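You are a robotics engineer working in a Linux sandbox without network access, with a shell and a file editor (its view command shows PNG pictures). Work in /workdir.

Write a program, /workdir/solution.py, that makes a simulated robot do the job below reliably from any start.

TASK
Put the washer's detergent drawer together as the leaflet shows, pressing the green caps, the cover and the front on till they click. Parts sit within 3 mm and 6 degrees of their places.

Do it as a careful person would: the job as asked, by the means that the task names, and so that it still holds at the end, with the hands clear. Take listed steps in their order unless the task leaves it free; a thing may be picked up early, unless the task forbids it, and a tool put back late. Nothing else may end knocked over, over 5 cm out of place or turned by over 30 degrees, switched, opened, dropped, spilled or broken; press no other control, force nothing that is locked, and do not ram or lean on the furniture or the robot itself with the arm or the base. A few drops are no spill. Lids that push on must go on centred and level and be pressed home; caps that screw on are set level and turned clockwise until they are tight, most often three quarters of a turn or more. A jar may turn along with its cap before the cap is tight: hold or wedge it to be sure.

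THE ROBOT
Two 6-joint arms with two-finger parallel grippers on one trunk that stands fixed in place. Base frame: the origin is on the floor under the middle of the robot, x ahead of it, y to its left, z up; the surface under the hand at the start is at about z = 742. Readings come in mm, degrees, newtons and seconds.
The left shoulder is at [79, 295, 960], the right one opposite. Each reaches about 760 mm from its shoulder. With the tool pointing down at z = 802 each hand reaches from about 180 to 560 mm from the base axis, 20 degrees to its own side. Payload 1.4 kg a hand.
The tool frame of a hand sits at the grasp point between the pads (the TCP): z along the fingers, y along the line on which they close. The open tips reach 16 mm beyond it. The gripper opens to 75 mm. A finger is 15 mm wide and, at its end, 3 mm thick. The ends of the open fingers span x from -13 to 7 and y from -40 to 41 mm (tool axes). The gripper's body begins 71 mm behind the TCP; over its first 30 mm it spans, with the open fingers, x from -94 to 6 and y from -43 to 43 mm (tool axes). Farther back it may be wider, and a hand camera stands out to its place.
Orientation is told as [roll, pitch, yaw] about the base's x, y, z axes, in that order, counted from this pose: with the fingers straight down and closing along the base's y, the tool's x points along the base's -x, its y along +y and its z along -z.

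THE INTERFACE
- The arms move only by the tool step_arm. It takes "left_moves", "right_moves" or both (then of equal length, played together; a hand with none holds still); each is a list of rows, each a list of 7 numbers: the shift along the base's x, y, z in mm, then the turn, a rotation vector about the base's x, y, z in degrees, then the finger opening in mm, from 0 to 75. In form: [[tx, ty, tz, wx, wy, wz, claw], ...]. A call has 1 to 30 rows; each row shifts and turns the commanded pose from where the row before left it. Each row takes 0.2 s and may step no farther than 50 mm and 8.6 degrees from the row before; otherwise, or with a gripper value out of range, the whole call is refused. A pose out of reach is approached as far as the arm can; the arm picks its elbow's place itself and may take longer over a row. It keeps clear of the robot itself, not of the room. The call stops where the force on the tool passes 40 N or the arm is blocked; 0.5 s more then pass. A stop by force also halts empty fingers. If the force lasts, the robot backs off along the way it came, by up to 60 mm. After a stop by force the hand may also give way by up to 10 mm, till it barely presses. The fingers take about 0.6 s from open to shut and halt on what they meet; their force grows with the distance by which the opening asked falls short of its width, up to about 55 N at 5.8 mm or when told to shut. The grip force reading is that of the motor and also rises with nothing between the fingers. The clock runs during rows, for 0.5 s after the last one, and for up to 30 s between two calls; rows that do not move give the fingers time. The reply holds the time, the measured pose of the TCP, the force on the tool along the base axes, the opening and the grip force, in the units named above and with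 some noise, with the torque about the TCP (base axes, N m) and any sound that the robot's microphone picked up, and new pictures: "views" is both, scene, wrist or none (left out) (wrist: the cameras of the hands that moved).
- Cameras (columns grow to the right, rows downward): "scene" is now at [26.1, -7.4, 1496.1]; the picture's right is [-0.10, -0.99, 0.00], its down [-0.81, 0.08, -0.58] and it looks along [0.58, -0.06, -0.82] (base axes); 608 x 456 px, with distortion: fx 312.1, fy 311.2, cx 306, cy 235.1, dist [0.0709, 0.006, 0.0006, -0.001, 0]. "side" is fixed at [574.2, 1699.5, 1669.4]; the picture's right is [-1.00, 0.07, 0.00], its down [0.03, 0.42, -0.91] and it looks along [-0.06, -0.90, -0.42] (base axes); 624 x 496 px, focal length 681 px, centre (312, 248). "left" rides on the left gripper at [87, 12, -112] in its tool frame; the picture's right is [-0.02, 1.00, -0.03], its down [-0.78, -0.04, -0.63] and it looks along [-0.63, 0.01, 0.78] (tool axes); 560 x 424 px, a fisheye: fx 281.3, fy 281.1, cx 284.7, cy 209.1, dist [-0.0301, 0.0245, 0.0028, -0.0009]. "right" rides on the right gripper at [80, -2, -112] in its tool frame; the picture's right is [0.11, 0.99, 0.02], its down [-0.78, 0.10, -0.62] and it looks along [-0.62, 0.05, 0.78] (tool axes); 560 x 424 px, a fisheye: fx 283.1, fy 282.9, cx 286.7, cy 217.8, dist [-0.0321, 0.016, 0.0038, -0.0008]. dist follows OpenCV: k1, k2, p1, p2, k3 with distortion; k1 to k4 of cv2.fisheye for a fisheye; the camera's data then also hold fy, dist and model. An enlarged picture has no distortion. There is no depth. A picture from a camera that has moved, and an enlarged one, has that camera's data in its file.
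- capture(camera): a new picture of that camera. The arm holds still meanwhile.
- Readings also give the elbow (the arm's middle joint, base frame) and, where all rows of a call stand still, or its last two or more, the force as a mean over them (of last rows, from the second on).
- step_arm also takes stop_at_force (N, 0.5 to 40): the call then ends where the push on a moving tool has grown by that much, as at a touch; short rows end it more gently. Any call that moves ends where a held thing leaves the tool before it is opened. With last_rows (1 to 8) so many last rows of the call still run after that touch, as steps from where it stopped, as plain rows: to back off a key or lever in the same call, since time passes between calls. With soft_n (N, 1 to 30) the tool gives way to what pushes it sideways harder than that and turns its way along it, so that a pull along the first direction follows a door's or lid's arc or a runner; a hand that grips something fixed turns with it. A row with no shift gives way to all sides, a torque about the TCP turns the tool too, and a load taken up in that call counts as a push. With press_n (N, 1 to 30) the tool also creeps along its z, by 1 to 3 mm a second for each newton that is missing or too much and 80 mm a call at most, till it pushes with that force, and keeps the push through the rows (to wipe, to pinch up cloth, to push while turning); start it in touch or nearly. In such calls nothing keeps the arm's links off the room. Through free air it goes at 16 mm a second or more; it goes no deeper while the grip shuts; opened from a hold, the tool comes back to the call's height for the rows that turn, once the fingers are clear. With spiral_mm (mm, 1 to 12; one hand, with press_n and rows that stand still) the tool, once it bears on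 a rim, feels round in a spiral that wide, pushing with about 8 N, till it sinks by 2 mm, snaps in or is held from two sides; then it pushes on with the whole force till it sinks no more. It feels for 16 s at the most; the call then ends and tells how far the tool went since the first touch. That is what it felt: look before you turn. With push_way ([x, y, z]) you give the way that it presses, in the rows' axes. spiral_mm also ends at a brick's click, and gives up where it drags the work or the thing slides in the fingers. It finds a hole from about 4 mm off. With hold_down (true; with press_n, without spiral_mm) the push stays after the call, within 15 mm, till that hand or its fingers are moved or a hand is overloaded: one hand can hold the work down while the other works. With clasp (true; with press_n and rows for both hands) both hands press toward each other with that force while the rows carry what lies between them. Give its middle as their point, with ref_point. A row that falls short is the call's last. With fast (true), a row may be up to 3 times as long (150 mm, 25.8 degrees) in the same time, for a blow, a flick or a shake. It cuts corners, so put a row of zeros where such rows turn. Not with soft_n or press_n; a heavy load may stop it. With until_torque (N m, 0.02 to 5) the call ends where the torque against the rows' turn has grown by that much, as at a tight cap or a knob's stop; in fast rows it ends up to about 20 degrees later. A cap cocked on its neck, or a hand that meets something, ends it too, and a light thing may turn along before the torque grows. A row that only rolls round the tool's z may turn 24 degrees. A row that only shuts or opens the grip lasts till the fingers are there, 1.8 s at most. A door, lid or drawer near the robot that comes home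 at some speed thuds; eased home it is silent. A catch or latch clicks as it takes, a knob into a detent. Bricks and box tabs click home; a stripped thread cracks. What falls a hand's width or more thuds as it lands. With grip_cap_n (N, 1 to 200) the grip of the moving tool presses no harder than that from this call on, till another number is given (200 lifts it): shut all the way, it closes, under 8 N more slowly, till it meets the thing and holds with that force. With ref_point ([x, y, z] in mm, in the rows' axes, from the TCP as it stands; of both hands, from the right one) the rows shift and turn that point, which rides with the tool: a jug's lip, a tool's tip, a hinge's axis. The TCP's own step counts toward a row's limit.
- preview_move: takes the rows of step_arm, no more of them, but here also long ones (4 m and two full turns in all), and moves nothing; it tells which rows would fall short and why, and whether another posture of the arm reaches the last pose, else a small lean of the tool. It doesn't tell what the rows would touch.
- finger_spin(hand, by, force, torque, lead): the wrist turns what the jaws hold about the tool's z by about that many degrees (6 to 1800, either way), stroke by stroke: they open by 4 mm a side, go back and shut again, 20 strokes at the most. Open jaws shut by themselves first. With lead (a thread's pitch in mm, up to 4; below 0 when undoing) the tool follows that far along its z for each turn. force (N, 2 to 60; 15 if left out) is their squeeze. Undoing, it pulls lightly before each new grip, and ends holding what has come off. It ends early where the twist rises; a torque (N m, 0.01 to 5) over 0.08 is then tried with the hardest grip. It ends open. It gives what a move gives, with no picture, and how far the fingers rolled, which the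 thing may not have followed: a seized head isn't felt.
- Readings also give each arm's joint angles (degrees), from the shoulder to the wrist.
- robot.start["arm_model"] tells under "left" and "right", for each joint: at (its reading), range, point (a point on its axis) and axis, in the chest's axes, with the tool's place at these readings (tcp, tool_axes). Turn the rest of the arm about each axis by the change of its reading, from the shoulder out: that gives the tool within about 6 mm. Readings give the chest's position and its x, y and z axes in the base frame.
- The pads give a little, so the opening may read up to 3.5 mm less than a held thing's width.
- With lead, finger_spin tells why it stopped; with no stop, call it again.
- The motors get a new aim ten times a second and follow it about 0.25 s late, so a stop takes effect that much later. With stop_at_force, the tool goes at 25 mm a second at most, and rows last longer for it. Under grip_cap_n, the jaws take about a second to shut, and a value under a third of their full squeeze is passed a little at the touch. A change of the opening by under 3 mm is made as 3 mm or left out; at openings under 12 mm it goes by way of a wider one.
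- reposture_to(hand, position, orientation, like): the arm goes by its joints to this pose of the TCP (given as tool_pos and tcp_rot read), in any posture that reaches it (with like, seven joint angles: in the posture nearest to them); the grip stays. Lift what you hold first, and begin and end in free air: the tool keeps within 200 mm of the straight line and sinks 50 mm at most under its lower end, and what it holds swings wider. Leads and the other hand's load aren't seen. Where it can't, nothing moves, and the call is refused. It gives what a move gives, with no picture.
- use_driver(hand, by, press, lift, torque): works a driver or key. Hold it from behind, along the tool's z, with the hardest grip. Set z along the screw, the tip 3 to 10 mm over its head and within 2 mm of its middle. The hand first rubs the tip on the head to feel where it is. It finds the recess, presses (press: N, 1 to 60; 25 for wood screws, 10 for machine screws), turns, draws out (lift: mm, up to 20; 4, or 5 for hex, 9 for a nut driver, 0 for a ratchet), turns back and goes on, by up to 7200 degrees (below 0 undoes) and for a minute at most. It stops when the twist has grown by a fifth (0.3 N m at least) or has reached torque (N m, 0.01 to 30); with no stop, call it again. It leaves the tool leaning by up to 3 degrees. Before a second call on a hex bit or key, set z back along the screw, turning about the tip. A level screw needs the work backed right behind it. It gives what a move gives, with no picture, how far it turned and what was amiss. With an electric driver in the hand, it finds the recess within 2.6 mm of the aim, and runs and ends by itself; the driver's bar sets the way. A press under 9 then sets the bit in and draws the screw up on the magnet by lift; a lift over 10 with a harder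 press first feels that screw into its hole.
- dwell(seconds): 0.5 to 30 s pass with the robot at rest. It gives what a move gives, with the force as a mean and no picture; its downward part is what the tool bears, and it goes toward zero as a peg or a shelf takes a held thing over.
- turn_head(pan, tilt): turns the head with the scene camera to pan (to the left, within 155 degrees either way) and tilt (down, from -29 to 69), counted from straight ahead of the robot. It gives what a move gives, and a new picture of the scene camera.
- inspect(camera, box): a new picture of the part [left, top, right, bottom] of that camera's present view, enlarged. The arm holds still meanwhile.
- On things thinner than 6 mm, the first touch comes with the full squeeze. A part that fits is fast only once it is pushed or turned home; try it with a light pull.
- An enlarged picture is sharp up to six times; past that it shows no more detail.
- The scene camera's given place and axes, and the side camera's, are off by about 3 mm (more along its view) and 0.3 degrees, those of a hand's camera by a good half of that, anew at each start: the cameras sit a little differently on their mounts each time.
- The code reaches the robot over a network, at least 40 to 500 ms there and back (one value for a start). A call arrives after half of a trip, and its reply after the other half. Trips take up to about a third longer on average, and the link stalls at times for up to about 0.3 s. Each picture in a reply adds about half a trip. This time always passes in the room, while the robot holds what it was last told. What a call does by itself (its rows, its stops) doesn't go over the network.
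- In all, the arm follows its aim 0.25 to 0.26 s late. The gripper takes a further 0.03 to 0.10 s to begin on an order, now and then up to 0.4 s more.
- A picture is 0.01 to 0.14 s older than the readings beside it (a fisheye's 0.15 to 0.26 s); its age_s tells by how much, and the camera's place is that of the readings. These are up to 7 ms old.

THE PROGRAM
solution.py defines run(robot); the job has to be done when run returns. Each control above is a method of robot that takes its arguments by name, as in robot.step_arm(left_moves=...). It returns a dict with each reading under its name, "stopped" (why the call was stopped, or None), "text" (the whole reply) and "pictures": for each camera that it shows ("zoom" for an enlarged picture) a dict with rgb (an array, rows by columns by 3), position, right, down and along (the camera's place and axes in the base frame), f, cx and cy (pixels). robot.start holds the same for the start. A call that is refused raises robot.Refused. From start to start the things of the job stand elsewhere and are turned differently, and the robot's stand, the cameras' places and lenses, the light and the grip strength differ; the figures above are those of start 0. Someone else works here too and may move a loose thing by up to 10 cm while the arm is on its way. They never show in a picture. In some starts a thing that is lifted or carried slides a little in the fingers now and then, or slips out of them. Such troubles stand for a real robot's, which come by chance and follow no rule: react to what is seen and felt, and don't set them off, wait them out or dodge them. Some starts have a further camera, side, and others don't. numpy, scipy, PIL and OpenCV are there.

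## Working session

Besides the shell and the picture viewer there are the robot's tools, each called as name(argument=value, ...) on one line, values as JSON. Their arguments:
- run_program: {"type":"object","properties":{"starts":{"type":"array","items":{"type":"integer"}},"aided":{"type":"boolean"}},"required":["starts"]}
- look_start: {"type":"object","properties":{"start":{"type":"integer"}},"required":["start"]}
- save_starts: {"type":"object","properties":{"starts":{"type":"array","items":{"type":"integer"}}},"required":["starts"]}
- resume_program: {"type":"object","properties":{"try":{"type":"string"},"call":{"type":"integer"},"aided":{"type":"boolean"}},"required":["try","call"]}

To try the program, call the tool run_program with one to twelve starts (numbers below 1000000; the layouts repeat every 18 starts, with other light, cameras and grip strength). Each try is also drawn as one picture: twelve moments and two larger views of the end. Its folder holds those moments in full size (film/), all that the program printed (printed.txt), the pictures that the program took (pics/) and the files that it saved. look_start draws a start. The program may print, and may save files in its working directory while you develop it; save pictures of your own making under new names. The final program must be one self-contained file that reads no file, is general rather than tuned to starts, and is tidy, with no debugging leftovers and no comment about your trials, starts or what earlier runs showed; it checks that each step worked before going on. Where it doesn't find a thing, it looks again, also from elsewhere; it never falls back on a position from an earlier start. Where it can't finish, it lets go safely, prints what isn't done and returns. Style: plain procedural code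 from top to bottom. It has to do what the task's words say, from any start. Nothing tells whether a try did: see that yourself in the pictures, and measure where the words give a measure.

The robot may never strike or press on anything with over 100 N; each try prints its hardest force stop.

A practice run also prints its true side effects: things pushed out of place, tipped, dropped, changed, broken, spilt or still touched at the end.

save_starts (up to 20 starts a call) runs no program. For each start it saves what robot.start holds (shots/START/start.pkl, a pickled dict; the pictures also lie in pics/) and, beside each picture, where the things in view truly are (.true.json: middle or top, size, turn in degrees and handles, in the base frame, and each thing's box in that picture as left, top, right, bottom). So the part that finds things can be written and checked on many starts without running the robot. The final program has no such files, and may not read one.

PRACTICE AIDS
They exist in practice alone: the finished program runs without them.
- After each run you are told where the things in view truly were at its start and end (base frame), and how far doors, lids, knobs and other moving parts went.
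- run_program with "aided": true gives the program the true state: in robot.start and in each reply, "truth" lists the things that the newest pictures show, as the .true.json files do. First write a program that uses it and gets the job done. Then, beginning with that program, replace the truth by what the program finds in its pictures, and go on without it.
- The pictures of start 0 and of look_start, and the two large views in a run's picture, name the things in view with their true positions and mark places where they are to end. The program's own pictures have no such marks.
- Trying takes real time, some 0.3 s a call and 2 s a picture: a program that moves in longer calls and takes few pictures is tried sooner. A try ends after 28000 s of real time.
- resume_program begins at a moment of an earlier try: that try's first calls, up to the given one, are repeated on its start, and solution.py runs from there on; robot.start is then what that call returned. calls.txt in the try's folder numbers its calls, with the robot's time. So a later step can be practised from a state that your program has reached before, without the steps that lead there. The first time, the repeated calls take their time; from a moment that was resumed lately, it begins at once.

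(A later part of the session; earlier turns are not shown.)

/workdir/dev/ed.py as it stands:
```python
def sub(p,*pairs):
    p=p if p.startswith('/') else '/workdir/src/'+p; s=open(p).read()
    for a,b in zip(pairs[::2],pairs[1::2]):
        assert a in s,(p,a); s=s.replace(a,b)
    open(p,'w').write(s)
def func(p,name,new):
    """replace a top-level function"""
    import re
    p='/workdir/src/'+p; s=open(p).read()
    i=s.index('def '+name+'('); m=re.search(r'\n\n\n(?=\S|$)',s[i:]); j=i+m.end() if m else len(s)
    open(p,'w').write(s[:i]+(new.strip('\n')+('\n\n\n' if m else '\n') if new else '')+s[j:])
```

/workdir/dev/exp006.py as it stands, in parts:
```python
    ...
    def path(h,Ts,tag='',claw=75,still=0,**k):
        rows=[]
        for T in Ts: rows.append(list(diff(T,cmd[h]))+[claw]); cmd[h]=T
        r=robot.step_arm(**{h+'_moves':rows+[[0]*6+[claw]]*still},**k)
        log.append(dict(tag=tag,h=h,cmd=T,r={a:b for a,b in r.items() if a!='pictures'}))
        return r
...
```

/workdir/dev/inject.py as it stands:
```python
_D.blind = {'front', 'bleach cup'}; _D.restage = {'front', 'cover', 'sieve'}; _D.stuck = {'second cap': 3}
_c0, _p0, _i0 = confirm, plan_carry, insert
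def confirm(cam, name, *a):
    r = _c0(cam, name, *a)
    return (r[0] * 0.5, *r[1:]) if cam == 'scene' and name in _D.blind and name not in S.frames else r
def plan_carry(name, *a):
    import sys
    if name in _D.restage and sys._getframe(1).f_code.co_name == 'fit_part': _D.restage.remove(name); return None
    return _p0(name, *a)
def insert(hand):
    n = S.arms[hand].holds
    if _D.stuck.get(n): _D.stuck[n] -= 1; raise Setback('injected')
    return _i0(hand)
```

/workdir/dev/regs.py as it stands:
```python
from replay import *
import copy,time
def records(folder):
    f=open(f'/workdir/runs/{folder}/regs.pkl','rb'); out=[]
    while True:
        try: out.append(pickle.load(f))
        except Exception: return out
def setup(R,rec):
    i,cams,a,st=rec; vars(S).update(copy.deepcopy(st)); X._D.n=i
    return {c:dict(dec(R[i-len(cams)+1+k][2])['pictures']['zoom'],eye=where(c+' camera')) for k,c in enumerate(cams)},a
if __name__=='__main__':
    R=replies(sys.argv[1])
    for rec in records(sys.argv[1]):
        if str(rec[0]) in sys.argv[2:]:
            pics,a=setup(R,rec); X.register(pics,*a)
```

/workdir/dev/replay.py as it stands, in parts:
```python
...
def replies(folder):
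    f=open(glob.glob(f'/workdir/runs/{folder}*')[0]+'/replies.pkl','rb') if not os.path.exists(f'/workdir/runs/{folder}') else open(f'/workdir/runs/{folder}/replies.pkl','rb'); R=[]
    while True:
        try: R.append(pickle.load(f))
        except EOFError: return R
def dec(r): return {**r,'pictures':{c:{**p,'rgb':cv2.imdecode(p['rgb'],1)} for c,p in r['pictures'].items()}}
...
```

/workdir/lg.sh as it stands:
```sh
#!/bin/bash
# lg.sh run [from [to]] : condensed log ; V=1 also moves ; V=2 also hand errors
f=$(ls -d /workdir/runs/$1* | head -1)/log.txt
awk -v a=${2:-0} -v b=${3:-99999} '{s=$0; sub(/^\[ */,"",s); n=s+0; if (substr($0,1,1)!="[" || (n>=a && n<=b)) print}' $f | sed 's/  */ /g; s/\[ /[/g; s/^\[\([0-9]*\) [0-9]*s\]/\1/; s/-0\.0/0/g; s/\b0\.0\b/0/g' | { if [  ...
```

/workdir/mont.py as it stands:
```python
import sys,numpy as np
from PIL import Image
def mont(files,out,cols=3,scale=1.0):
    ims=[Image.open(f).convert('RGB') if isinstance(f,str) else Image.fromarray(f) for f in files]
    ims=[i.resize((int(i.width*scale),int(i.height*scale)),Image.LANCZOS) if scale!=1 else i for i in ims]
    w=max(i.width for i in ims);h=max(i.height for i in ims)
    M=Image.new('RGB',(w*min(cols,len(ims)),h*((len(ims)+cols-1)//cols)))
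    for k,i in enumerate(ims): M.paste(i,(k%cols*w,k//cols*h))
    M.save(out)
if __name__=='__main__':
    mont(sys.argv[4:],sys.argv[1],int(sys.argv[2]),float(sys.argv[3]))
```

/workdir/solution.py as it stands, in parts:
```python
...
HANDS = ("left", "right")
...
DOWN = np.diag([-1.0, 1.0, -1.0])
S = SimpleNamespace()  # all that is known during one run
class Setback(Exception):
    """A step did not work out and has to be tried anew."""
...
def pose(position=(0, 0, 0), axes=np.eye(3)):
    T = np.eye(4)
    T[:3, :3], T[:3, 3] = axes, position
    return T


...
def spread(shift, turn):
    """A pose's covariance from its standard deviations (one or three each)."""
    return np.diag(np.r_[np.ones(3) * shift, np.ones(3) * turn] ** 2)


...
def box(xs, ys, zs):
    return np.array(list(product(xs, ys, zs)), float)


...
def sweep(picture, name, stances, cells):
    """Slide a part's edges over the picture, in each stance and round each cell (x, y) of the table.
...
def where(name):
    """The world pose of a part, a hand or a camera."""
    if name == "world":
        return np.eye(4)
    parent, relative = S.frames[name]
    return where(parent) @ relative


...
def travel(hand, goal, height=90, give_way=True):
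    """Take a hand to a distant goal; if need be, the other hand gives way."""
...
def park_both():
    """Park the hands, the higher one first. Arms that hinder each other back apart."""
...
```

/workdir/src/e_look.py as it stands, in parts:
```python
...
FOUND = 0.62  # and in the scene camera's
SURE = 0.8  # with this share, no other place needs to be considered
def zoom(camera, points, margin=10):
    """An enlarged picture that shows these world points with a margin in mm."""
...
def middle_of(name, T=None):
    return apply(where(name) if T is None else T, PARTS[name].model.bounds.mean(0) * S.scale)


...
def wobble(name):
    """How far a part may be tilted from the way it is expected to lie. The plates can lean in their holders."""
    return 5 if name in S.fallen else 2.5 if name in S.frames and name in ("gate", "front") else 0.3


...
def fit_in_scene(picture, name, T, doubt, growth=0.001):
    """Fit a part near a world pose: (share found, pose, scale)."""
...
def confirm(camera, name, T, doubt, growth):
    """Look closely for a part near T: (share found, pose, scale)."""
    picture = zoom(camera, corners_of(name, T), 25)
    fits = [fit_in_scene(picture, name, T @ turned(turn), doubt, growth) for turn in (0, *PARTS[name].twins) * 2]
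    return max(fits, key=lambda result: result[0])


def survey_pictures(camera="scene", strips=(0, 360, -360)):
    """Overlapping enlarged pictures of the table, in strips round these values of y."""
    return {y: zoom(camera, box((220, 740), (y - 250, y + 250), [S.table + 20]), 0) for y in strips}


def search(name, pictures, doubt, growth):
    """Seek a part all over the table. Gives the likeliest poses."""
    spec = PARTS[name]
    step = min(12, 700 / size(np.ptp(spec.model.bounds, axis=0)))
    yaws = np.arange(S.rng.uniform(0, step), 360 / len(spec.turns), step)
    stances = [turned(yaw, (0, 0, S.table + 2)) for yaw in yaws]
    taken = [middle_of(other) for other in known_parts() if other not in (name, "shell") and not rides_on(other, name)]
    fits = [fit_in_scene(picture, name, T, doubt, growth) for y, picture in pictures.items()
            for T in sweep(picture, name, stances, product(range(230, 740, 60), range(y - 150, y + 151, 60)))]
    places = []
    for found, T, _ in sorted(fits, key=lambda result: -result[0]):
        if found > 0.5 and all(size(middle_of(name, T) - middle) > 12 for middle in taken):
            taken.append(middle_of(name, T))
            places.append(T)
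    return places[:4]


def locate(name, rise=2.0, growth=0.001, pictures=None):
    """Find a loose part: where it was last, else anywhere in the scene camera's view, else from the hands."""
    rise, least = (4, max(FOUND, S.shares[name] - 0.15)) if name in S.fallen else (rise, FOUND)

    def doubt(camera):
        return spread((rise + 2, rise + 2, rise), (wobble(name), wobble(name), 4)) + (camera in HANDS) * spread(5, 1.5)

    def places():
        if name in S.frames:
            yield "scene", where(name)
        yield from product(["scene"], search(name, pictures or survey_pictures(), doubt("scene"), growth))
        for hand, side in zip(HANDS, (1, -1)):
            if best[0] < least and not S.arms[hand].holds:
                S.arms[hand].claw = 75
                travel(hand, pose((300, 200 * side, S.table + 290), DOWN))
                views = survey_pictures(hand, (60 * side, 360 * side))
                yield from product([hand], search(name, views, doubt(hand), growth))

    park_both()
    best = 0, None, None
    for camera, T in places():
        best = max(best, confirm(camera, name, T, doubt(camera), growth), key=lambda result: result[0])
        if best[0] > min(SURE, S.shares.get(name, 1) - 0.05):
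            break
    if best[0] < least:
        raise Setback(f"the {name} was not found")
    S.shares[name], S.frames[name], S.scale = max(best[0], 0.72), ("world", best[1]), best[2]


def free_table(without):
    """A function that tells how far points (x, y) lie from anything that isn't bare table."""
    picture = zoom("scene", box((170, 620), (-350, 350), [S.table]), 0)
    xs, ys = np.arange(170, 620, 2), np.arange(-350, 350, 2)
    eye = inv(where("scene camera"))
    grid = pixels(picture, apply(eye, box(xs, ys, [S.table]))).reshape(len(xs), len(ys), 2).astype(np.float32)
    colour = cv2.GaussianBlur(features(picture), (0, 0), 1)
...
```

```bash
cd /workdir && ./lg.sh 023_start58 | head -120; ls runs/023_start58 | head -80
```

```text
1 > calibrate
2 REG ['left'] {'left': 0.97} (0.2s)
3 REG ['right'] {'right': 0.96} (0.1s)
3 > locate shell 8 1.5
8 search shell 1 (23.3s)
9 CONFIRM shell scene [0.83, 0.82, 0.48, 0.45, 0.45] [0.81, 0.37, 0.81, 0] [497.3 31.6 743.1 -0.2 0.1 95.9] 0.972 o009_shell.jpg (0.7s)
11 REG ['left'] {'shell': 0.77} (2.4s)
11 shell [497.6 31.4 743.1 -0.1 0 96.6] moved [0.3 -0.3 0 0.1 0.1 0.6]
11 plan_watch (array([558.6, -156.7, 960.4]), array([9.8, 37.8, 49.3, 64.7, -29.6, -42.6])) (0.3s)
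14 REG ['right'] {'shell': 0.87} (0.3s)
14 shell [497.6 31.3 743.1 -0.1 0 96.5] moved [0 -0.1 0 0.1 0 -0.1]
16 REG ['right', 'left'] {'shell': 0.84, 'left': 0.96} (1.1s)
16 shell [497.7 31.4 743.0 -0.1 0 96.5] moved [0.1 0.1 0 0 0 0]
18 REG ['right', 'left'] {'shell': 0.83} (2.9s)
18 shell [501.2 31.6 737.4 -0.1 0 96.6] moved [0 0 0 0 0 0]
18 > locate shell
22 CONFIRM shell scene [] [0.81, 0.33, 0.81, 0.33] [500.9 31.9 737.3 -0.2 0.1 95.9] 0.980 o022_shell.jpg (0.6s)
22 > survey
25 > locate softener cup
25 search softener cup 1 (3.4s)
26 CONFIRM softener cup scene [0.89, 0.89, 0.89, 0.88, 0.88] [0.9, 0.58, 0.76, 0.59, 0.9, 0.58, 0.76, 0.62] [533.9 175.9 741.0 0 0.4 96.4] 0.980 o026_softenercup.jpg (0.6s)
26 > locate bleach cup
26 search bleach cup 1 (10.3s)
27 CONFIRM bleach cup scene [0.82, 0.82, 0.82, 0.7, 0.69] [0.86, 0.49, 0.73, 0.45, 0.86, 0.49, 0.73, 0.46] [554.8 259.4 739.4 -0.4 0.2 25.2] 0.980 o027_bleachcup.jpg (0.7s)
30 search bleach cup 4 (6.4s)
31 CONFIRM bleach cup left [0.66, 0.64, 0.62, 0.61, 0.58] [0.37, 0.43, 0.32, 0.41, 0.37, 0.42, 0.35, 0.41] [562.9 272.1 734.0 6.3 0.2 -158.1] 0.980 o031_bleachcup.jpg (0.6s)
32 CONFIRM bleach cup left [] [0.36, 0.33, 0.33, 0.3, 0.35, 0.33, 0.35, 0.35] [572.6 254.9 732.4 -2.4 -0.2 -155.3] 0.980 o032_bleachcup.jpg (0.8s)
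33 CONFIRM bleach cup left [] [0.36, 0.39, 0.38, 0.38, 0.37, 0.35, 0.35, 0.39] [610.3 264.7 732.5 2.7 2.1 8.2] 0.980 o033_bleachcup.jpg (0.7s)
34 CONFIRM bleach cup left [] [0.37, 0.38, 0.36, 0.38, 0.34, 0.35, 0.36, 0.38] [596.2 262.2 747.5 -2.8 -2.5 -171.6] 0.980 o034_bleachcup.jpg (0.7s)
37 search bleach cup 1 (7.6s)
38 CONFIRM bleach cup right [0.51, 0.5, 0.49, 0.48, 0.47] [0.37, 0.33, 0.31, 0.32, 0.36, 0.3, 0.31, 0.32] [741.4 -127.6 732.8 -2.3 -2.7 99.1] 0.980 o038_bleachcup.jpg (0.6s)
38 SETBACK locate the bleach cup was not found
38 > let_go
40 > locate shell
41 CONFIRM shell scene [] [0.8, 0.33, 0.8, 0.33] [500.9 31.8 737.4 -0.2 0.2 95.9] 0.980 o041_shell.jpg (0.6s)
41 > survey
44 > locate bleach cup
44 search bleach cup 1 (12.1s)
45 CONFIRM bleach cup scene [0.82, 0.82, 0.82, 0.68, 0.58] [0.86, 0.47, 0.73, 0.44, 0.86, 0.49, 0.73, 0.45] [554.7 259.5 739.5 -0.2 0.2 25.4] 0.980 o045_bleachcup.jpg (0.7s)
48 search bleach cup 3 (7.9s)
49 CONFIRM bleach cup left [0.64, 0.62, 0.61, 0.61, 0.59] [0.36, 0.42, 0.39, 0.43, 0.36, 0.45, 0.38, 0.39] [564.5 273.9 732.1 6.4 0 -157.8] 0.980 o049_bleachcup.jpg (0.8s)
50 CONFIRM bleach cup left [] [0.36, 0.34, 0.35, 0.26, 0.36, 0.34, 0.35, 0.34] [572.2 256.0 733.3 -2.8 -0.2 -153.5] 0.980 o050_bleachcup.jpg (0.7s)
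51 CONFIRM bleach cup left [] [0.42, 0.39, 0.34, 0.35, 0.37, 0.35, 0.35, 0.35] [614.0 271.2 730.8 1.2 -3.0 98.7] 0.980 o051_bleachcup.jpg (0.8s)
54 search bleach cup 3 (7.1s)
55 CONFIRM bleach cup right [0.51, 0.51, 0.51, 0.51, 0.49] [0.32, 0.32, 0.3, 0.29, 0.32, 0.32, 0.3, 0.29] [682.5 -299.8 742.9 0.2 3.8 80.0] 0.980 o055_bleachcup.jpg (0.6s)
56 CONFIRM bleach cup right [] [0.32, 0.31, 0.31, 0.33, 0.36, 0.31, 0.31, 0.3] [645.4 -292.9 745.7 -2.4 3.8 80.0] 0.980 o056_bleachcup.jpg (0.7s)
57 CONFIRM bleach cup right [] [0.34, 0.32, 0.35, 0.32, 0.37, 0.32, 0.35, 0.32] [741.5 -126.8 731.8 -1.5 -2.9 99.3] 0.980 o057_bleachcup.jpg (0.7s)
57 SETBACK locate the bleach cup was not found
57 > let_go
59 > locate shell
60 CONFIRM shell scene [] [0.81, 0.33, 0.81, 0.32] [501.0 31.8 737.3 -0.2 0.1 95.9] 0.980 o060_shell.jpg (0.5s)
60 > survey
63 > locate bleach cup
63 search bleach cup 1 (11.9s)
64 CONFIRM bleach cup scene [0.82, 0.82, 0.82, 0.7, 0.58] [0.86, 0.48, 0.73, 0.45, 0.86, 0.46, 0.73, 0.45] [554.7 259.5 739.5 -0.2 0.2 25.3] 0.980 o064_bleachcup.jpg (0.7s)
67 search bleach cup 3 (7.8s)
68 CONFIRM bleach cup left [0.66, 0.64, 0.62, 0.6, 0.59] [0.37, 0.41, 0.35, 0.4, 0.37, 0.41, 0.34, 0.4] [566.2 271.9 731.5 6.4 0 -160.0] 0.980 o068_bleachcup.jpg (0.6s)
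69 CONFIRM bleach cup left [] [0.33, 0.34, 0.35, 0.34, 0.34, 0.34, 0.35, 0.34] [573.6 254.0 732.5 2.7 0.2 27.2] 0.980 o069_bleachcup.jpg (0.7s)
70 CONFIRM bleach cup left [] [0.37, 0.36, 0.35, 0.39, 0.41, 0.36, 0.39, 0.36] [611.7 268.3 732.2 1.9 -2.8 98.1] 0.980 o070_bleachcup.jpg (0.6s)
73 search bleach cup 2 (8.1s)
74 CONFIRM bleach cup right [0.53, 0.5, 0.49, 0.49, 0.48] [0.29, 0.32, 0.27, 0.3, 0.29, 0.32, 0.31, 0.3] [690.1 -301.8 736.7 1.2 3.8 79.9] 0.980 o074_bleachcup.jpg (0.7s)
75 CONFIRM bleach cup right [] [0.25, 0.31, 0.32, 0.32, 0.34, 0.29, 0.3, 0.3] [653.0 -295.1 736.3 -2.0 3.8 79.8] 0.980 o075_bleachcup.jpg (0.7s)
75 SETBACK locate the bleach cup was not found
75 > let_go
77 > locate shell
78 CONFIRM shell scene [] [0.81, 0.33, 0.81, 0.33] [501.0 31.8 737.2 -0.2 0.1 95.9] 0.980 o078_shell.jpg (0.6s)
78 > survey
81 > locate bleach cup
81 search bleach cup 1 (12.8s)
82 CONFIRM bleach cup scene [0.82, 0.82, 0.82, 0.7, 0.58] [0.86, 0.47, 0.73, 0.45, 0.86, 0.48, 0.73, 0.45] [554.7 259.5 739.5 -0.2 0.2 25.3] 0.980 o082_bleachcup.jpg (0.9s)
85 search bleach cup 4 (9.3s)
86 CONFIRM bleach cup left [0.67, 0.64, 0.61, 0.58, 0.57] [0.36, 0.42, 0.35, 0.41, 0.35, 0.37, 0.38, 0.41] [565.2 271.6 731.8 6.3 0 -161.2] 0.980 o086_bleachcup.jpg (0.8s)
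87 CONFIRM bleach cup left [] [0.34, 0.36, 0.32, 0.3, 0.33, 0.36, 0.32, 0.29] [566.6 256.0 741.0 0.6 1.9 -64.3] 0.980 o087_bleachcup.jpg (0.8s)
88 CONFIRM bleach cup left [] [0.37, 0.35, 0.37, 0.35, 0.36, 0.35, 0.37, 0.35] [608.0 268.2 734.6 0.4 -2.2 97.5] 0.980 o088_bleachcup.jpg (0.9s)
89 CONFIRM bleach cup left [] [0.33, 0.35, 0.36, 0.34, 0.35, 0.35, 0.36, 0.35] [573.1 255.1 732.0 -2.4 1.8 -154.5] 0.980 o089_bleachcup.jpg (0.7s)
92 search bleach cup 2 (10.1s)
93 CONFIRM bleach cup right [0.52, 0.51, 0.51, 0.5, 0.49] [0.33, 0.31, 0.33, 0.33, 0.33, 0.32, 0.33, 0.33] [743.3 -117.6 729.1 0.8 -2.4 99.6] 0.980 o093_bleachcup.jpg (1.1s)
94 CONFIRM bleach cup right [] [0.31, 0.32, 0.29, 0.3, 0.31, 0.32, 0.3, 0.3] [689.3 -302.2 736.7 0.7 3.8 79.9] 0.980 o094_bleachcup.jpg (0.6s)
94 SETBACK locate the bleach cup was not found
94 > let_go
96 > locate shell
97 CONFIRM shell scene [] [0.81, 0.33, 0.81, 0.33] [501.0 31.8 737.3 -0.2 0.1 95.9] 0.980 o097_shell.jpg (0.6s)
97 > survey
100 > locate bleach cup
100 search bleach cup 1 (14.6s)
101 CONFIRM bleach cup scene [0.82, 0.82, 0.82, 0.7, 0.7] [0.86, 0.47, 0.73, 0.45, 0.86, 0.47, 0.73, 0.45] [554.8 259.6 739.3 -0.2 0.2 25.4] 0.980 o101_bleachcup.jpg (0.8s)
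104 search bleach cup 4 (7.8s)
105 CONFIRM bleach cup left [0.62, 0.6, 0.59, 0.59, 0.57] [0.4, 0.45, 0.36, 0.39, 0.4, 0.42, 0.36, 0.46] [565.1 274.1 730.9 6.1 -0.3 -157.8] 0.980 o105_bleachcup.jpg (0.9s)
106 CONFIRM bleach cup left [] [0.35, 0.37, 0.34, 0.35, 0.35, 0.36, 0.34, 0.34] [569.1 257.1 741.1 0.8 2.2 -63.1] 0.980 o106_bleachcup.jpg (0.8s)
107 CONFIRM bleach cup left [] [0.38, 0.39, 0.38, 0.39, 0.38, 0.39, 0.38, 0.36] [613.6 266.4 730.2 2.9 0.6 8.3] 0.980 o107_bleachcup.jpg (0.8s)
108 CONFIRM bleach cup left [] [0.37, 0.39, 0.38, 0.39, 0.42, 0.39, 0.34, 0.36] [607.5 269.4 735.7 0.4 -2.9 98.2] 0.980 o108_bleachcup.jpg (0.8s)
111 search bleach cup 3 (6.7s)
112 CONFIRM bleach cup right [0.52, 0.52, 0.5, 0.49, 0.48] [0.31, 0.32, 0.27, 0.29, 0.31, 0.32, 0.27, 0.29] [680.1 -299.3 745.9 0.6 3.7 79.9] 0.980 o112_bleachcup.jpg (0.7s)
113 CONFIRM bleach cup right [] [0.31, 0.31, 0.3, 0.29, 0.31, 0.32, 0.3, 0.29] [693.6 -302.5 733.8 1.2 3.7 79.9] 0.980 o113_bleachcup.jpg (0.7s)
114 CONFIRM bleach cup right [] [0.35, 0.32, 0.35, 0.36, 0.32, 0.32, 0.35, 0.35] [739.9 -118.9 733.4 -2.0 -3.0 99.7] 0.980 o114_bleachcup.jpg (0.7s)
114 SETBACK locate the bleach cup was not found
114 > let_go
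116 > locate shell
117 CONFIRM shell scene [] [0.81, 0.32, 0.81, 0.32] [501.0 31.8 737.2 -0.2 0.1 95.9] 0.980 o117_shell.jpg (0.6s)
117 > survey
120 > locate bleach cup
120 search bleach cup 1 (15.7s)
121 CONFIRM bleach cup scene [0.82, 0.82, 0.82, 0.7, 0.7] [0.86, 0.48, 0.73, 0.45, 0.86, 0.48, 0.73, 0.45] [554.7 259.5 739.4 -0.2 0.2 25.3] 0.980 o121_bleachcup.jpg (0.7s)
124 search bleach cup 1 (8.3s)
125 CONFIRM bleach cup left [0.53, 0.51, 0.5, 0.49, 0.49] [0.38, 0.48, 0.34, 0.44, 0.37, 0.48, 0.34, 0.48] [535.0 314.0 730.1 -5.1 -0.6 -148.0] 0.980 o125_bleachcup.jpg (0.9s)
128 search bleach cup 2 (7.1s)
129 CONFIRM bleach cup right [0.54, 0.52, 0.49, 0.47, 0.45] [0.35, 0.32, 0.28, 0.3, 0.31, 0.3, 0.31, 0.3] [679.8 -291.6 742.7 -3.2 -1.7 -9.9] 0.980 o129_bleachcup.jpg (0.9s)
130 CONFIRM bleach cup right [] [0.32, 0.33, 0.29, 0.32, 0.32, 0.3, 0.29, 0.33] [645.0 -285.6 740.9 3.3 -1.0 170.0] 0.980 o130_bleachcup.jpg (0.7s)
130 SETBACK locate the bleach cup was not found
130 > let_go
132 > locate shell
133 CONFIRM shell scene [] [0.81, 0.32, 0.81, 0.32] [501.0 31.8 737.3 -0.2 0.1 95.9] 0.980 o133_shell.jpg (0.6s)
133 > survey
136 > locate bleach cup
136 search bleach cup 1 (13.9s)
137 CONFIRM bleach cup scene [0.82, 0.82, 0.82, 0.7, 0.58] [0.86, 0.49, 0.73, 0.46, 0.86, 0.49, 0.73, 0.46] [554.8 259.6 739.3 -0.2 0.2 25.4] 0.980 o137_bleachcup.jpg (0.6s)
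140 search bleach cup 2 (7.3s)
141 CONFIRM bleach cup left [0.52, 0.51, 0.5, 0.5, 0.49] [0.49, 0.35, 0.48, 0.39, 0.49, 0.35, 0.49, 0.38] [535.1 314.6 729.4 5.2 0.8 32.1] 0.980 o141_bleachcup.jpg (0.9s)
142 CONFIRM bleach cup left [] [0.29, 0.25, 0.28, 0.28, 0.29, 0.25, 0.29, 0.28] [507.9 318.7 731.8 -0.6 -2.6 -68.2] 0.980 o142_bleachcup.jpg (0.9s)
145 search bleach cup 2 (8.6s)
calls.txt
film
film.png
log.txt
o002_left.jpg
o003_right.jpg
o009_shell.jpg
o011_shell.jpg
o014_shell.jpg
o016_left.jpg
o018_shell.jpg
o022_shell.jpg
o026_softenercup.jpg
o027_bleachcup.jpg
o031_bleachcup.jpg
o032_bleachcup.jpg
o033_bleachcup.jpg
o034_bleachcup.jpg
o038_bleachcup.jpg
o041_shell.jpg
o045_bleachcup.jpg
o049_bleachcup.jpg
o050_bleachcup.jpg
o051_bleachcup.jpg
o055_bleachcup.jpg
o056_bleachcup.jpg
o057_bleachcup.jpg
o060_shell.jpg
o064_bleachcup.jpg
o068_bleachcup.jpg
o069_bleachcup.jpg
o070_bleachcup.jpg
o074_bleachcup.jpg
o075_bleachcup.jpg
o078_shell.jpg
o082_bleachcup.jpg
o086_bleachcup.jpg
o087_bleachcup.jpg
o088_bleachcup.jpg
o089_bleachcup.jpg
o093_bleachcup.jpg
o094_bleachcup.jpg
o097_shell.jpg
o101_bleachcup.jpg
o105_bleachcup.jpg
o106_bleachcup.jpg
o107_bleachcup.jpg
o108_bleachcup.jpg
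o112_bleachcup.jpg
o113_bleachcup.jpg
o114_bleachcup.jpg
o117_shell.jpg
o121_bleachcup.jpg
o125_bleachcup.jpg
o129_bleachcup.jpg
o130_bleachcup.jpg
o133_shell.jpg
o137_bleachcup.jpg
o141_bleachcup.jpg
o142_bleachcup.jpg
o146_bleachcup.jpg
o147_bleachcup.jpg
o150_shell.jpg
o154_bleachcup.jpg
o158_bleachcup.jpg
o162_bleachcup.jpg
pics
printed.txt
regs.pkl
replies.pkl
solution.py
state117.pkl
state133.pkl
state150.pkl
state22.pkl
state41.pkl
state60.pkl
state78.pkl
state97.pkl
```

```bash
cd /workdir && ls runs/023_start58/pics | head -40; python3 mont.py /tmp/m.png 3 0.7 runs/023_start58/o027_bleachcup.jpg runs/023_start58/o031_bleachcup.jpg runs/023_start58/o125_bleachcup.jpg; cat dev/replay.py
```

```text
000_left.json
000_left.png
000_right.json
000_right.png
000_scene.json
000_scene.png
000_side.json
000_side.png
001_scene.json
001_scene.png
002_zoom.json
002_zoom.png
003_zoom.json
003_zoom.png
008_zoom.json
008_zoom.png
009_zoom.json
009_zoom.png
010_zoom.json
010_zoom.png
011_zoom.json
011_zoom.png
015_zoom.json
015_zoom.png
019_zoom.json
019_zoom.png
020_zoom.json
020_zoom.png
021_zoom.json
021_zoom.png
022_zoom.json
022_zoom.png
023_zoom.json
023_zoom.png
030_zoom.json
030_zoom.png
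031_zoom.json
031_zoom.png
032_zoom.json
032_zoom.png
"""Offline: replays recorded replies (ignores the arguments). usage: Replay(folder, n) continues after call n"""
import sys,pickle,glob,os; sys.path[:0]=['/workdir','/workdir/dev']
import numpy as np, cv2, solution as X
from solution import *
def replies(folder):
    f=open(glob.glob(f'/workdir/runs/{folder}*')[0]+'/replies.pkl','rb') if not os.path.exists(f'/workdir/runs/{folder}') else open(f'/workdir/runs/{folder}/replies.pkl','rb'); R=[]
    while True:
        try: R.append(pickle.load(f))
        except EOFError: return R
def dec(r): return {**r,'pictures':{c:{**p,'rgb':cv2.imdecode(p['rgb'],1)} for c,p in r['pictures'].items()}}
class Done(Exception): pass
class Replay:
    class Refused(Exception): pass
    def __init__(s,folder,n=0): s.R=replies(folder); s.i=n; s.start=dec(s.R[n][2])
    def __getattr__(s,name):
        def call(**k):
            s.i+=1
            if s.i>=len(s.R): raise Done('end of record')
            if s.R[s.i][0]!=name: raise Done(f'diverged at {s.i}: {name} vs {s.R[s.i][0]}')
            return dec(s.R[s.i][2])
        return call
os.makedirs('/tmp/o',exist_ok=True); X._D.dir='/tmp/o'; X._D.log=sys.stdout
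if __name__=='__main__':
    try: X._run(X._Proxy(Replay(sys.argv[1])))
    except Done as e: print(e)
```

View /tmp/m.png

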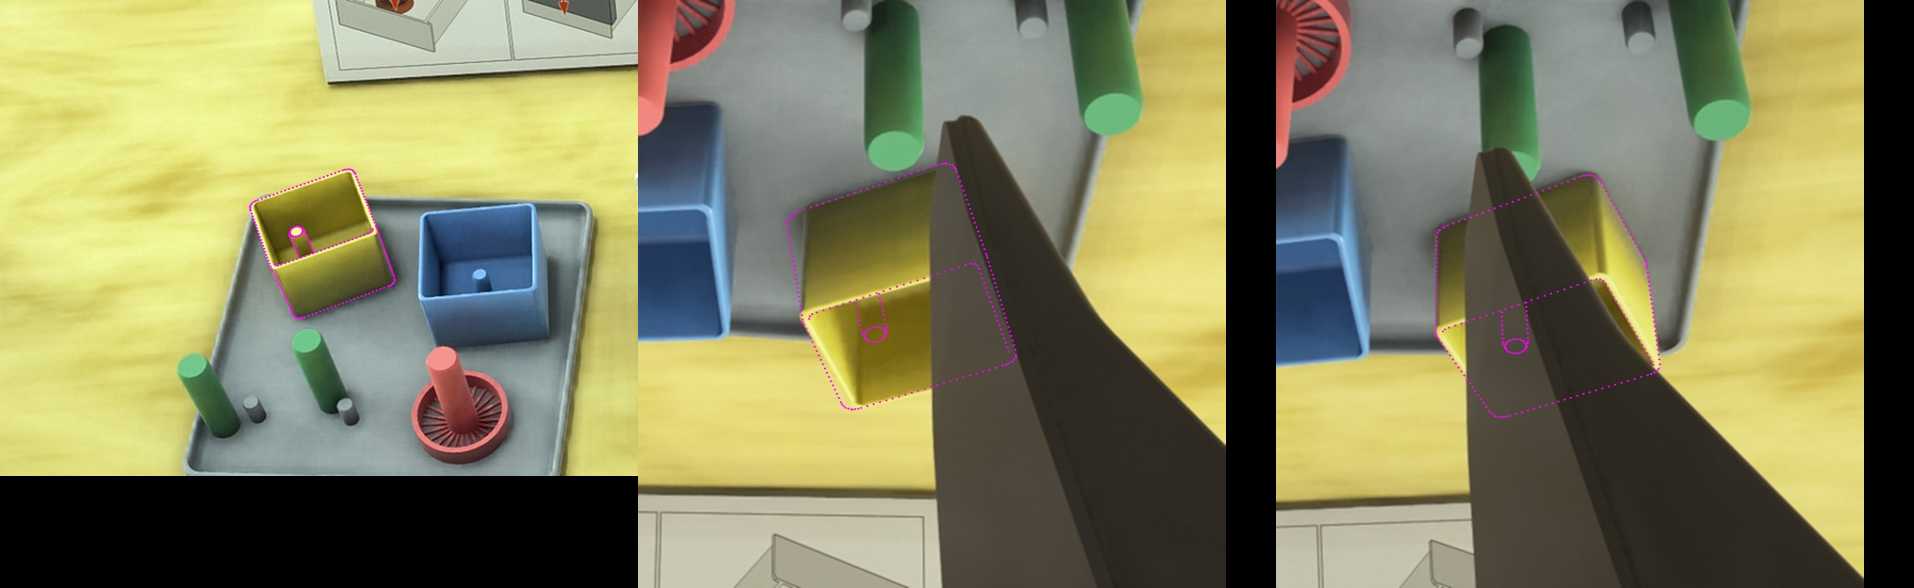

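```bash
cd /workdir && ./lg.sh 023_start59 | grep -n -i "cover" | sed -n 1,60p | cut -c1-250; ls runs/023_start59 | grep -i "cover\|state"
```

```text
37:39 > locate cover
38:39 search cover 3 (9.2s)
39:40 CONFIRM cover scene [0.85, 0.84, 0.78, 0.65, 0.63] [0.84, 0.6, 0.84, 0.6] [445.4 -167.6 741.1 0 0 84.4] 0.951 o040_cover.jpg (0.3s)
237:281 > fit_part cover
238:281 > locate cover
239:285 CONFIRM cover scene [] [0.84, 0.59, 0.84, 0.59] [445.2 -167.5 741.4 0.1 -0.1 84.4] 0.951 o285_cover.jpg (0.4s)
242:286 > pick cover
243:288 REG ['right'] {'cover': 0.89} (0.3s)
244:288 cover [445.3 -167.5 741.4 0.1 0 84.4] moved [0.1 0 0 0 0 -0.1]
245:290 REG ['right'] {'cover': 0.89} (0.2s)
246:290 cover [445.4 -167.5 741.4 0.1 0 84.4] moved [0.2 0 0 0 0 0]
247:298 REG ['right'] {'cover': 0.94} (0.2s)
248:298 cover [443.0 -168.3 758.0 0.8 0.3 84.5] moved [-1.0 0.1 0.3 -0.1 -0.2 0]
249:298 > set_down cover
251:305 SETBACK fit_part the cover had to be set down for a new grip
254:307 > locate cover
255:308 CONFIRM cover scene [] [0.92, 0.66, 0.92, 0.66] [301.0 -218.2 735.8 -0.2 0 120.3] 0.951 o308_cover.jpg (0.4s)
256:308 > fit_part cover
258:308 > pick cover
259:310 REG ['right'] {'cover': 0.92} (0.2s)
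260:310 cover [301.0 -218.2 735.8 -0.2 0 120.2] moved [0 0 0 -0.1 0 -0.1]
261:312 REG ['right'] {'cover': 0} (1.2s)
262:312 cover [301.0 -218.2 735.8 -0.2 0 120.2] moved [0 0 0 0 0 0]
263:313 REG ['right'] {'cover': 0} (2.9s)
264:313 cover [301.0 -218.2 735.8 -0.2 0 120.2] moved [0 0 0 0 0 0]
265:313 SETBACK pick the cover is not where it was expected
268:315 > locate cover
269:316 CONFIRM cover scene [] [0.12, 0.13, 0.12, 0.13] [297.5 -212.9 735.3 0.2 -0.1 -68.1] 0.951 o316_cover.jpg (0.4s)
270:319 search cover 2 (12.4s)
271:320 CONFIRM cover scene [0.57, 0.56, 0.55, 0.55, 0.55] [0.5, 0.48, 0.5, 0.48] [566.5 -176.7 738.0 0 0.2 80.5] 0.951 o320_cover.jpg (0.2s)
272:321 CONFIRM cover scene [] [0.61, 0.67, 0.52, 0.49] [565.7 -194.5 735.0 0 0 81.1] 0.951 o321_cover.jpg (0.2s)
273:321 > fit_part cover
274:321 > locate cover
275:322 CONFIRM cover scene [] [0.66, 0.65, 0.66, 0.64] [566.3 -194.8 734.0 0.1 0 81.0] 0.951 o322_cover.jpg (0.2s)
276:325 search cover 2 (11.1s)
277:326 CONFIRM cover scene [0.56, 0.53, 0.53, 0.53, 0.51] [0.48, 0.48, 0.49, 0.48] [563.7 -194.7 737.8 0 0 81.0] 0.951 o326_cover.jpg (0.2s)
278:327 CONFIRM cover scene [] [0.44, 0.53, 0.44, 0.53] [564.9 -162.1 739.4 0.1 0.1 -91.3] 0.951 o327_cover.jpg (0.3s)
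279:328 SETBACK plan_restage the cover cannot be gripped where it lies
283:329 > locate cover
284:330 CONFIRM cover scene [] [0.68, 0.66, 0.67, 0.65] [566.9 -195.1 733.2 0.1 0 81.1] 0.951 o330_cover.jpg (0.2s)
285:330 > fit_part cover
286:330 > locate cover
287:331 CONFIRM cover scene [] [0.67, 0.65, 0.67, 0.67] [567.8 -195.2 731.9 0.1 0 81.1] 0.951 o331_cover.jpg (0.2s)
288:332 SETBACK plan_restage the cover cannot be gripped where it lies
291:333 > locate cover
292:334 CONFIRM cover scene [] [0.7, 0.68, 0.7, 0.67] [568.9 -195.4 730.3 0.1 0 81.1] 0.951 o334_cover.jpg (0.2s)
293:334 > fit_part cover
294:334 > locate cover
295:335 CONFIRM cover scene [] [0.67, 0.67, 0.69, 0.67] [569.3 -195.7 729.6 0.2 0 81.1] 0.951 o335_cover.jpg (0.2s)
296:336 SETBACK plan_restage the cover cannot be gripped where it lies
299:337 > locate cover
300:338 CONFIRM cover scene [] [0.69, 0.67, 0.68, 0.68] [570.0 -195.7 728.7 0.2 0 81.0] 0.951 o338_cover.jpg (0.2s)
301:338 > fit_part cover
302:338 > locate cover
303:339 CONFIRM cover scene [] [0.68, 0.68, 0.68, 0.68] [570.2 -195.9 728.4 0.2 0 81.1] 0.951 o339_cover.jpg (0.2s)
304:340 SETBACK plan_restage the cover cannot be gripped where it lies
308:341 > locate cover
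309:342 CONFIRM cover scene [] [0.68, 0.68, 0.67, 0.68] [570.7 -195.9 727.7 -0.2 -0.1 -98.9] 0.951 o342_cover.jpg (0.2s)
310:342 > fit_part cover
311:342 > locate cover
o040_cover.jpg
o285_cover.jpg
o288_cover.jpg
o290_cover.jpg
o298_cover.jpg
o308_cover.jpg
o310_cover.jpg
o312_cover.jpg
o313_cover.jpg
o316_cover.jpg
o320_cover.jpg
o321_cover.jpg
o322_cover.jpg
o326_cover.jpg
o327_cover.jpg
o330_cover.jpg
o331_cover.jpg
o334_cover.jpg
o335_cover.jpg
o338_cover.jpg
o339_cover.jpg
o342_cover.jpg
o343_cover.jpg
o346_cover.jpg
o347_cover.jpg
state109.pkl
state143.pkl
state177.pkl
state213.pkl
state229.pkl
state230.pkl
state24.pkl
state241.pkl
state281.pkl
state308.pkl
state321.pkl
state330.pkl
state334.pkl
state338.pkl
state342.pkl
state346.pkl
state60.pkl
state85.pkl
```

```bash
cd /workdir && cat > /tmp/v.py <<'E'
import sys; sys.path[:0]=['/workdir/dev']
from regs import *
R=replies('023_start59')
ims=[]
for i in (317,318,319):
    p=dec(R[i][2])['pictures']['zoom']; print(R[i][1], p['rgb'].shape); ims.append(p['rgb'][...,::-1])
cv2.imwrite('/tmp/m.png',np.hstack(ims))
E
python3 /tmp/v.py
```

```text
{'camera': 'scene', 'box': [207, 191, 394, 331]} (454, 608, 3)
{'camera': 'scene', 'box': [68, 185, 272, 339]} (454, 608, 3)
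{'camera': 'scene', 'box': [329, 186, 531, 338]} (454, 608, 3)
```

View /tmp/m.png

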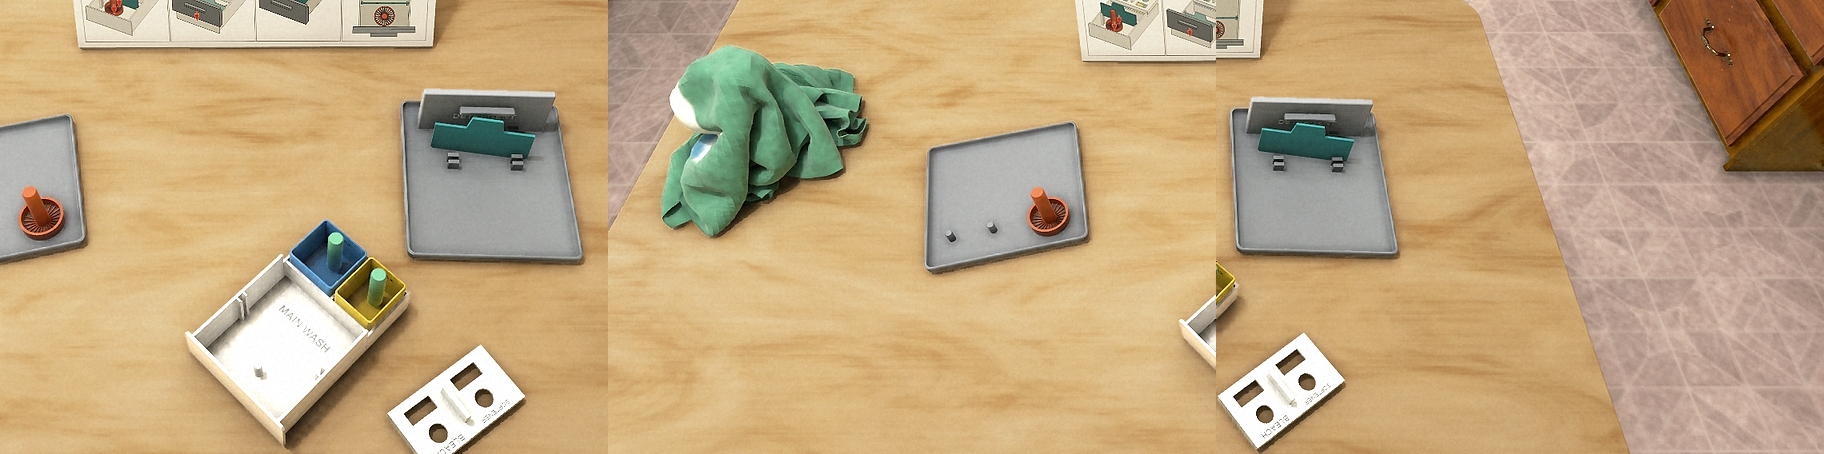

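```bash
cd /workdir && cat > /tmp/sh.py <<'E'
import glob,re,collections,numpy as np
out=collections.defaultdict(list)
for f in sorted(glob.glob('runs/01[5-9]*/log.txt')+glob.glob('runs/02[0-3]*/log.txt')):
    hi={}; cur=None; best=0
    def close():
        if cur and best:
            if cur in hi: out[cur].append((round(best-hi[cur],2),best,f.split('/')[1]))
            hi[cur]=max(hi.get(cur,0),best)
    for l in open(f):
        m=re.search(r'> locate ([a-z ]+?)( \d.*)?$',l.rstrip())
        if m: close(); cur=m.group(1); best=0; continue
        m=re.search(r'CONFIRM ([a-z ]+) (scene|left|right) \[.*?\] \[(.*?)\]',l)
        if m: best=max(best,max(map(float,m.group(3).split(','))))
    close()
for k,v in out.items():
    v.sort(); print(k,len(v)); 
    seen=set()
    for x in v:
        if x[0]<-0.07 and x[2] not in seen: seen.add(x[2]); print('   ',x)
E
python3 /tmp/sh.py
```

```text
shell 148
    (-0.46, 0.4, '021_start63')
    (-0.09, 0.8, '022_start1001')
    (-0.09, 0.8, '023_start65')
    (-0.09, 0.82, '023_start71')
    (-0.08, 0.83, '022_start66')
bleach cup 34
    (-0.11, 0.83, '021_start59')
softener cup 10
sieve 5
first cap 25
    (-0.26, 0.66, '021_start57')
    (-0.22, 0.7, '021_start63')
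front 5
second cap 3
cover 18
    (-0.26, 0.66, '023_start59')
```

```bash
cd /workdir && cat ev.sh; for b in 012 013 014 015 016 017 018 019 020 022 023; do grep -H "SETBACK" runs/${b}_*/log.txt | grep -i "not where\|moved" | sed 's/runs.//; s/.log.txt//; s/  */ /g' | awk '{k=$1; if (c[k]++<3) print}' | awk -F: '{if (c[$1]++<3) print}'; done | cut -c1-150
```

```text
#!/bin/bash
for d in /workdir/runs/$1*; do echo "== $(basename $d)"; grep -h "SETBACK\|Error\|END\|passed its limit\|THREAD False\|thud" $d/log.txt | sed 's/  */ /g; s/ at \[.*!!//' | cut -c1-${W:-130}; done
017_start30:[ 58 183s] SETBACK pick the shell is not where it was expected
017_start31:[ 64 206s] SETBACK pick the softener cup is not where it was expected
017_start31:[ 70 223s] SETBACK pick the softener cup is not where it was expected
017_start31:[ 76 241s] SETBACK pick the softener cup is not where it was expected
018_start34:[ 66 180s] SETBACK pick the softener cup is not where it was expected
019_start37:[232 418s] SETBACK pick the sieve is not where it was expected
019_start42:[ 41 118s] SETBACK pick the shell is not where it was expected
019_start42:[234 480s] SETBACK insert the shell has been moved
019_start42:[242 512s] SETBACK insert the shell has been moved
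019_start46:[231 485s] SETBACK pick the sieve is not where it was expected
019_start53:[270 565s] SETBACK insert the second cap is not where it was expected
019_start53:[284 603s] SETBACK insert the bleach cup is not where it was expected
019_start53:[331 699s] SETBACK pick the second cap is not where it was expected
020_start50:[104 233s] SETBACK pick the bleach cup is not where it was expected
020_start56:[ 40 115s] SETBACK pick the shell is not where it was expected
020_start60:[ 42 128s] SETBACK pick the shell is not where it was expected
020_start64:[ 40 119s] SETBACK pick the shell is not where it was expected
020_start71:[ 28 79s] SETBACK calibrate the shell has been moved
022_start83:[ 40 137s] SETBACK pick the shell is not where it was expected
023_start59:[313 647s] SETBACK pick the cover is not where it was expected
```

```bash
cd /workdir && cp -r src src_023 && python3 - <<'E'
import sys; sys.path.insert(0,'dev')
from ed import *
func('e_look.py','survey_pictures','''
def survey_pictures(camera="scene", middles=((480, 0), (480, 360), (480, -360))):
    """Enlarged pictures of the table round these points (x, y)."""
    return {(x, y): zoom(camera, box((x - 260, x + 260), (y - 250, y + 250), [S.table + 20]), 0) for x, y in middles}
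''')
sub('e_look.py','''    """Seek a part all over the table. Gives the likeliest poses."""''','''    """Seek a part all over these pictures of the table. Gives the likeliest poses."""''',
'''    fits = [fit_in_scene(picture, name, T, doubt, growth) for y, picture in pictures.items()
            for T in sweep(picture, name, stances, product(range(230, 740, 60), range(y - 150, y + 151, 60)))]
''','''    cells = np.array(list(product(range(-250, 251, 60), range(-150, 151, 60))))
    fits = [fit_in_scene(picture, name, T, doubt, growth) for middle, picture in pictures.items()
            for T in sweep(picture, name, stances, cells + middle)]
''')
func('e_look.py','locate','''
def locate(name, rise=2.0, growth=0.001, pictures=None):
    """Find a loose part: where it was last, else near there, else anywhere on the table, else from the hands."""
    rise = 4 if name in S.fallen else rise
    least = max(FOUND, S.shares.get(name, 0) - 0.17)

    def doubt(camera):
        tilt = wobble(name)
        return spread((rise + 2, rise + 2, rise), (tilt, tilt, 4)) + (camera in HANDS) * spread(5, 1.5)

    def seek(camera, views):
        return product([camera], search(name, views, doubt(camera), growth))

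    def places():
        if name in S.frames:
            yield "scene", where(name)
            yield from seek("scene", survey_pictures("scene", [middle_of(name)[:2]]))
        yield from seek("scene", pictures or survey_pictures())
        for hand, side in zip(HANDS * 2, (1, -1) * 2):
            if best[0] < least and not S.arms[hand].holds:
                # The fingers hide some of the table, so the hand looks from another place each time.
                S.arms[hand].claw = 75
                travel(hand, pose((S.rng.uniform(280, 380), S.rng.uniform(100, 300) * side, S.table + 290), DOWN))
                yield from seek(hand, survey_pictures(hand, ((480, 60 * side), (480, 360 * side))))

    park_both()
    best = 0, None, None
    for camera, T in places():
        best = max(best, confirm(camera, name, T, doubt(camera), growth), key=lambda result: result[0])
        if best[0] > max(least, min(SURE, S.shares.get(name, 1) - 0.08)):
            break
    if best[0] < least:
        raise Setback(f"the {name} was not found")
    S.shares[name], S.frames[name], S.scale = max(best[0], S.shares.get(name, 0.75)), ("world", best[1]), best[2]
''')
E
rm dev/inject.py; ./mk.sh; awk 'length>120 {print FILENAME": "FNR": "length}' src/*.py; python3 -m pyflakes solution.py 2>&1 | head
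```

```text
1642 solution.py
src/b_models.py: 78: 126
src/b_models.py: 84: 125
src/b_models.py: 85: 121
src/b_models.py: 96: 125
src/c_vision.py: 62: 122
src/c_vision.py: 134: 122
src/d_arm.py: 153: 125
src/d_arm.py: 205: 128
src/d_arm.py: 265: 131
src/e_look.py: 142: 121
src/e_look.py: 193: 126
src/f_plan.py: 42: 140
src/f_plan.py: 135: 125
src/f_plan.py: 163: 122
src/g_job.py: 154: 128
src/g_job.py: 270: 149
python3.13: No module named pyflakes
```

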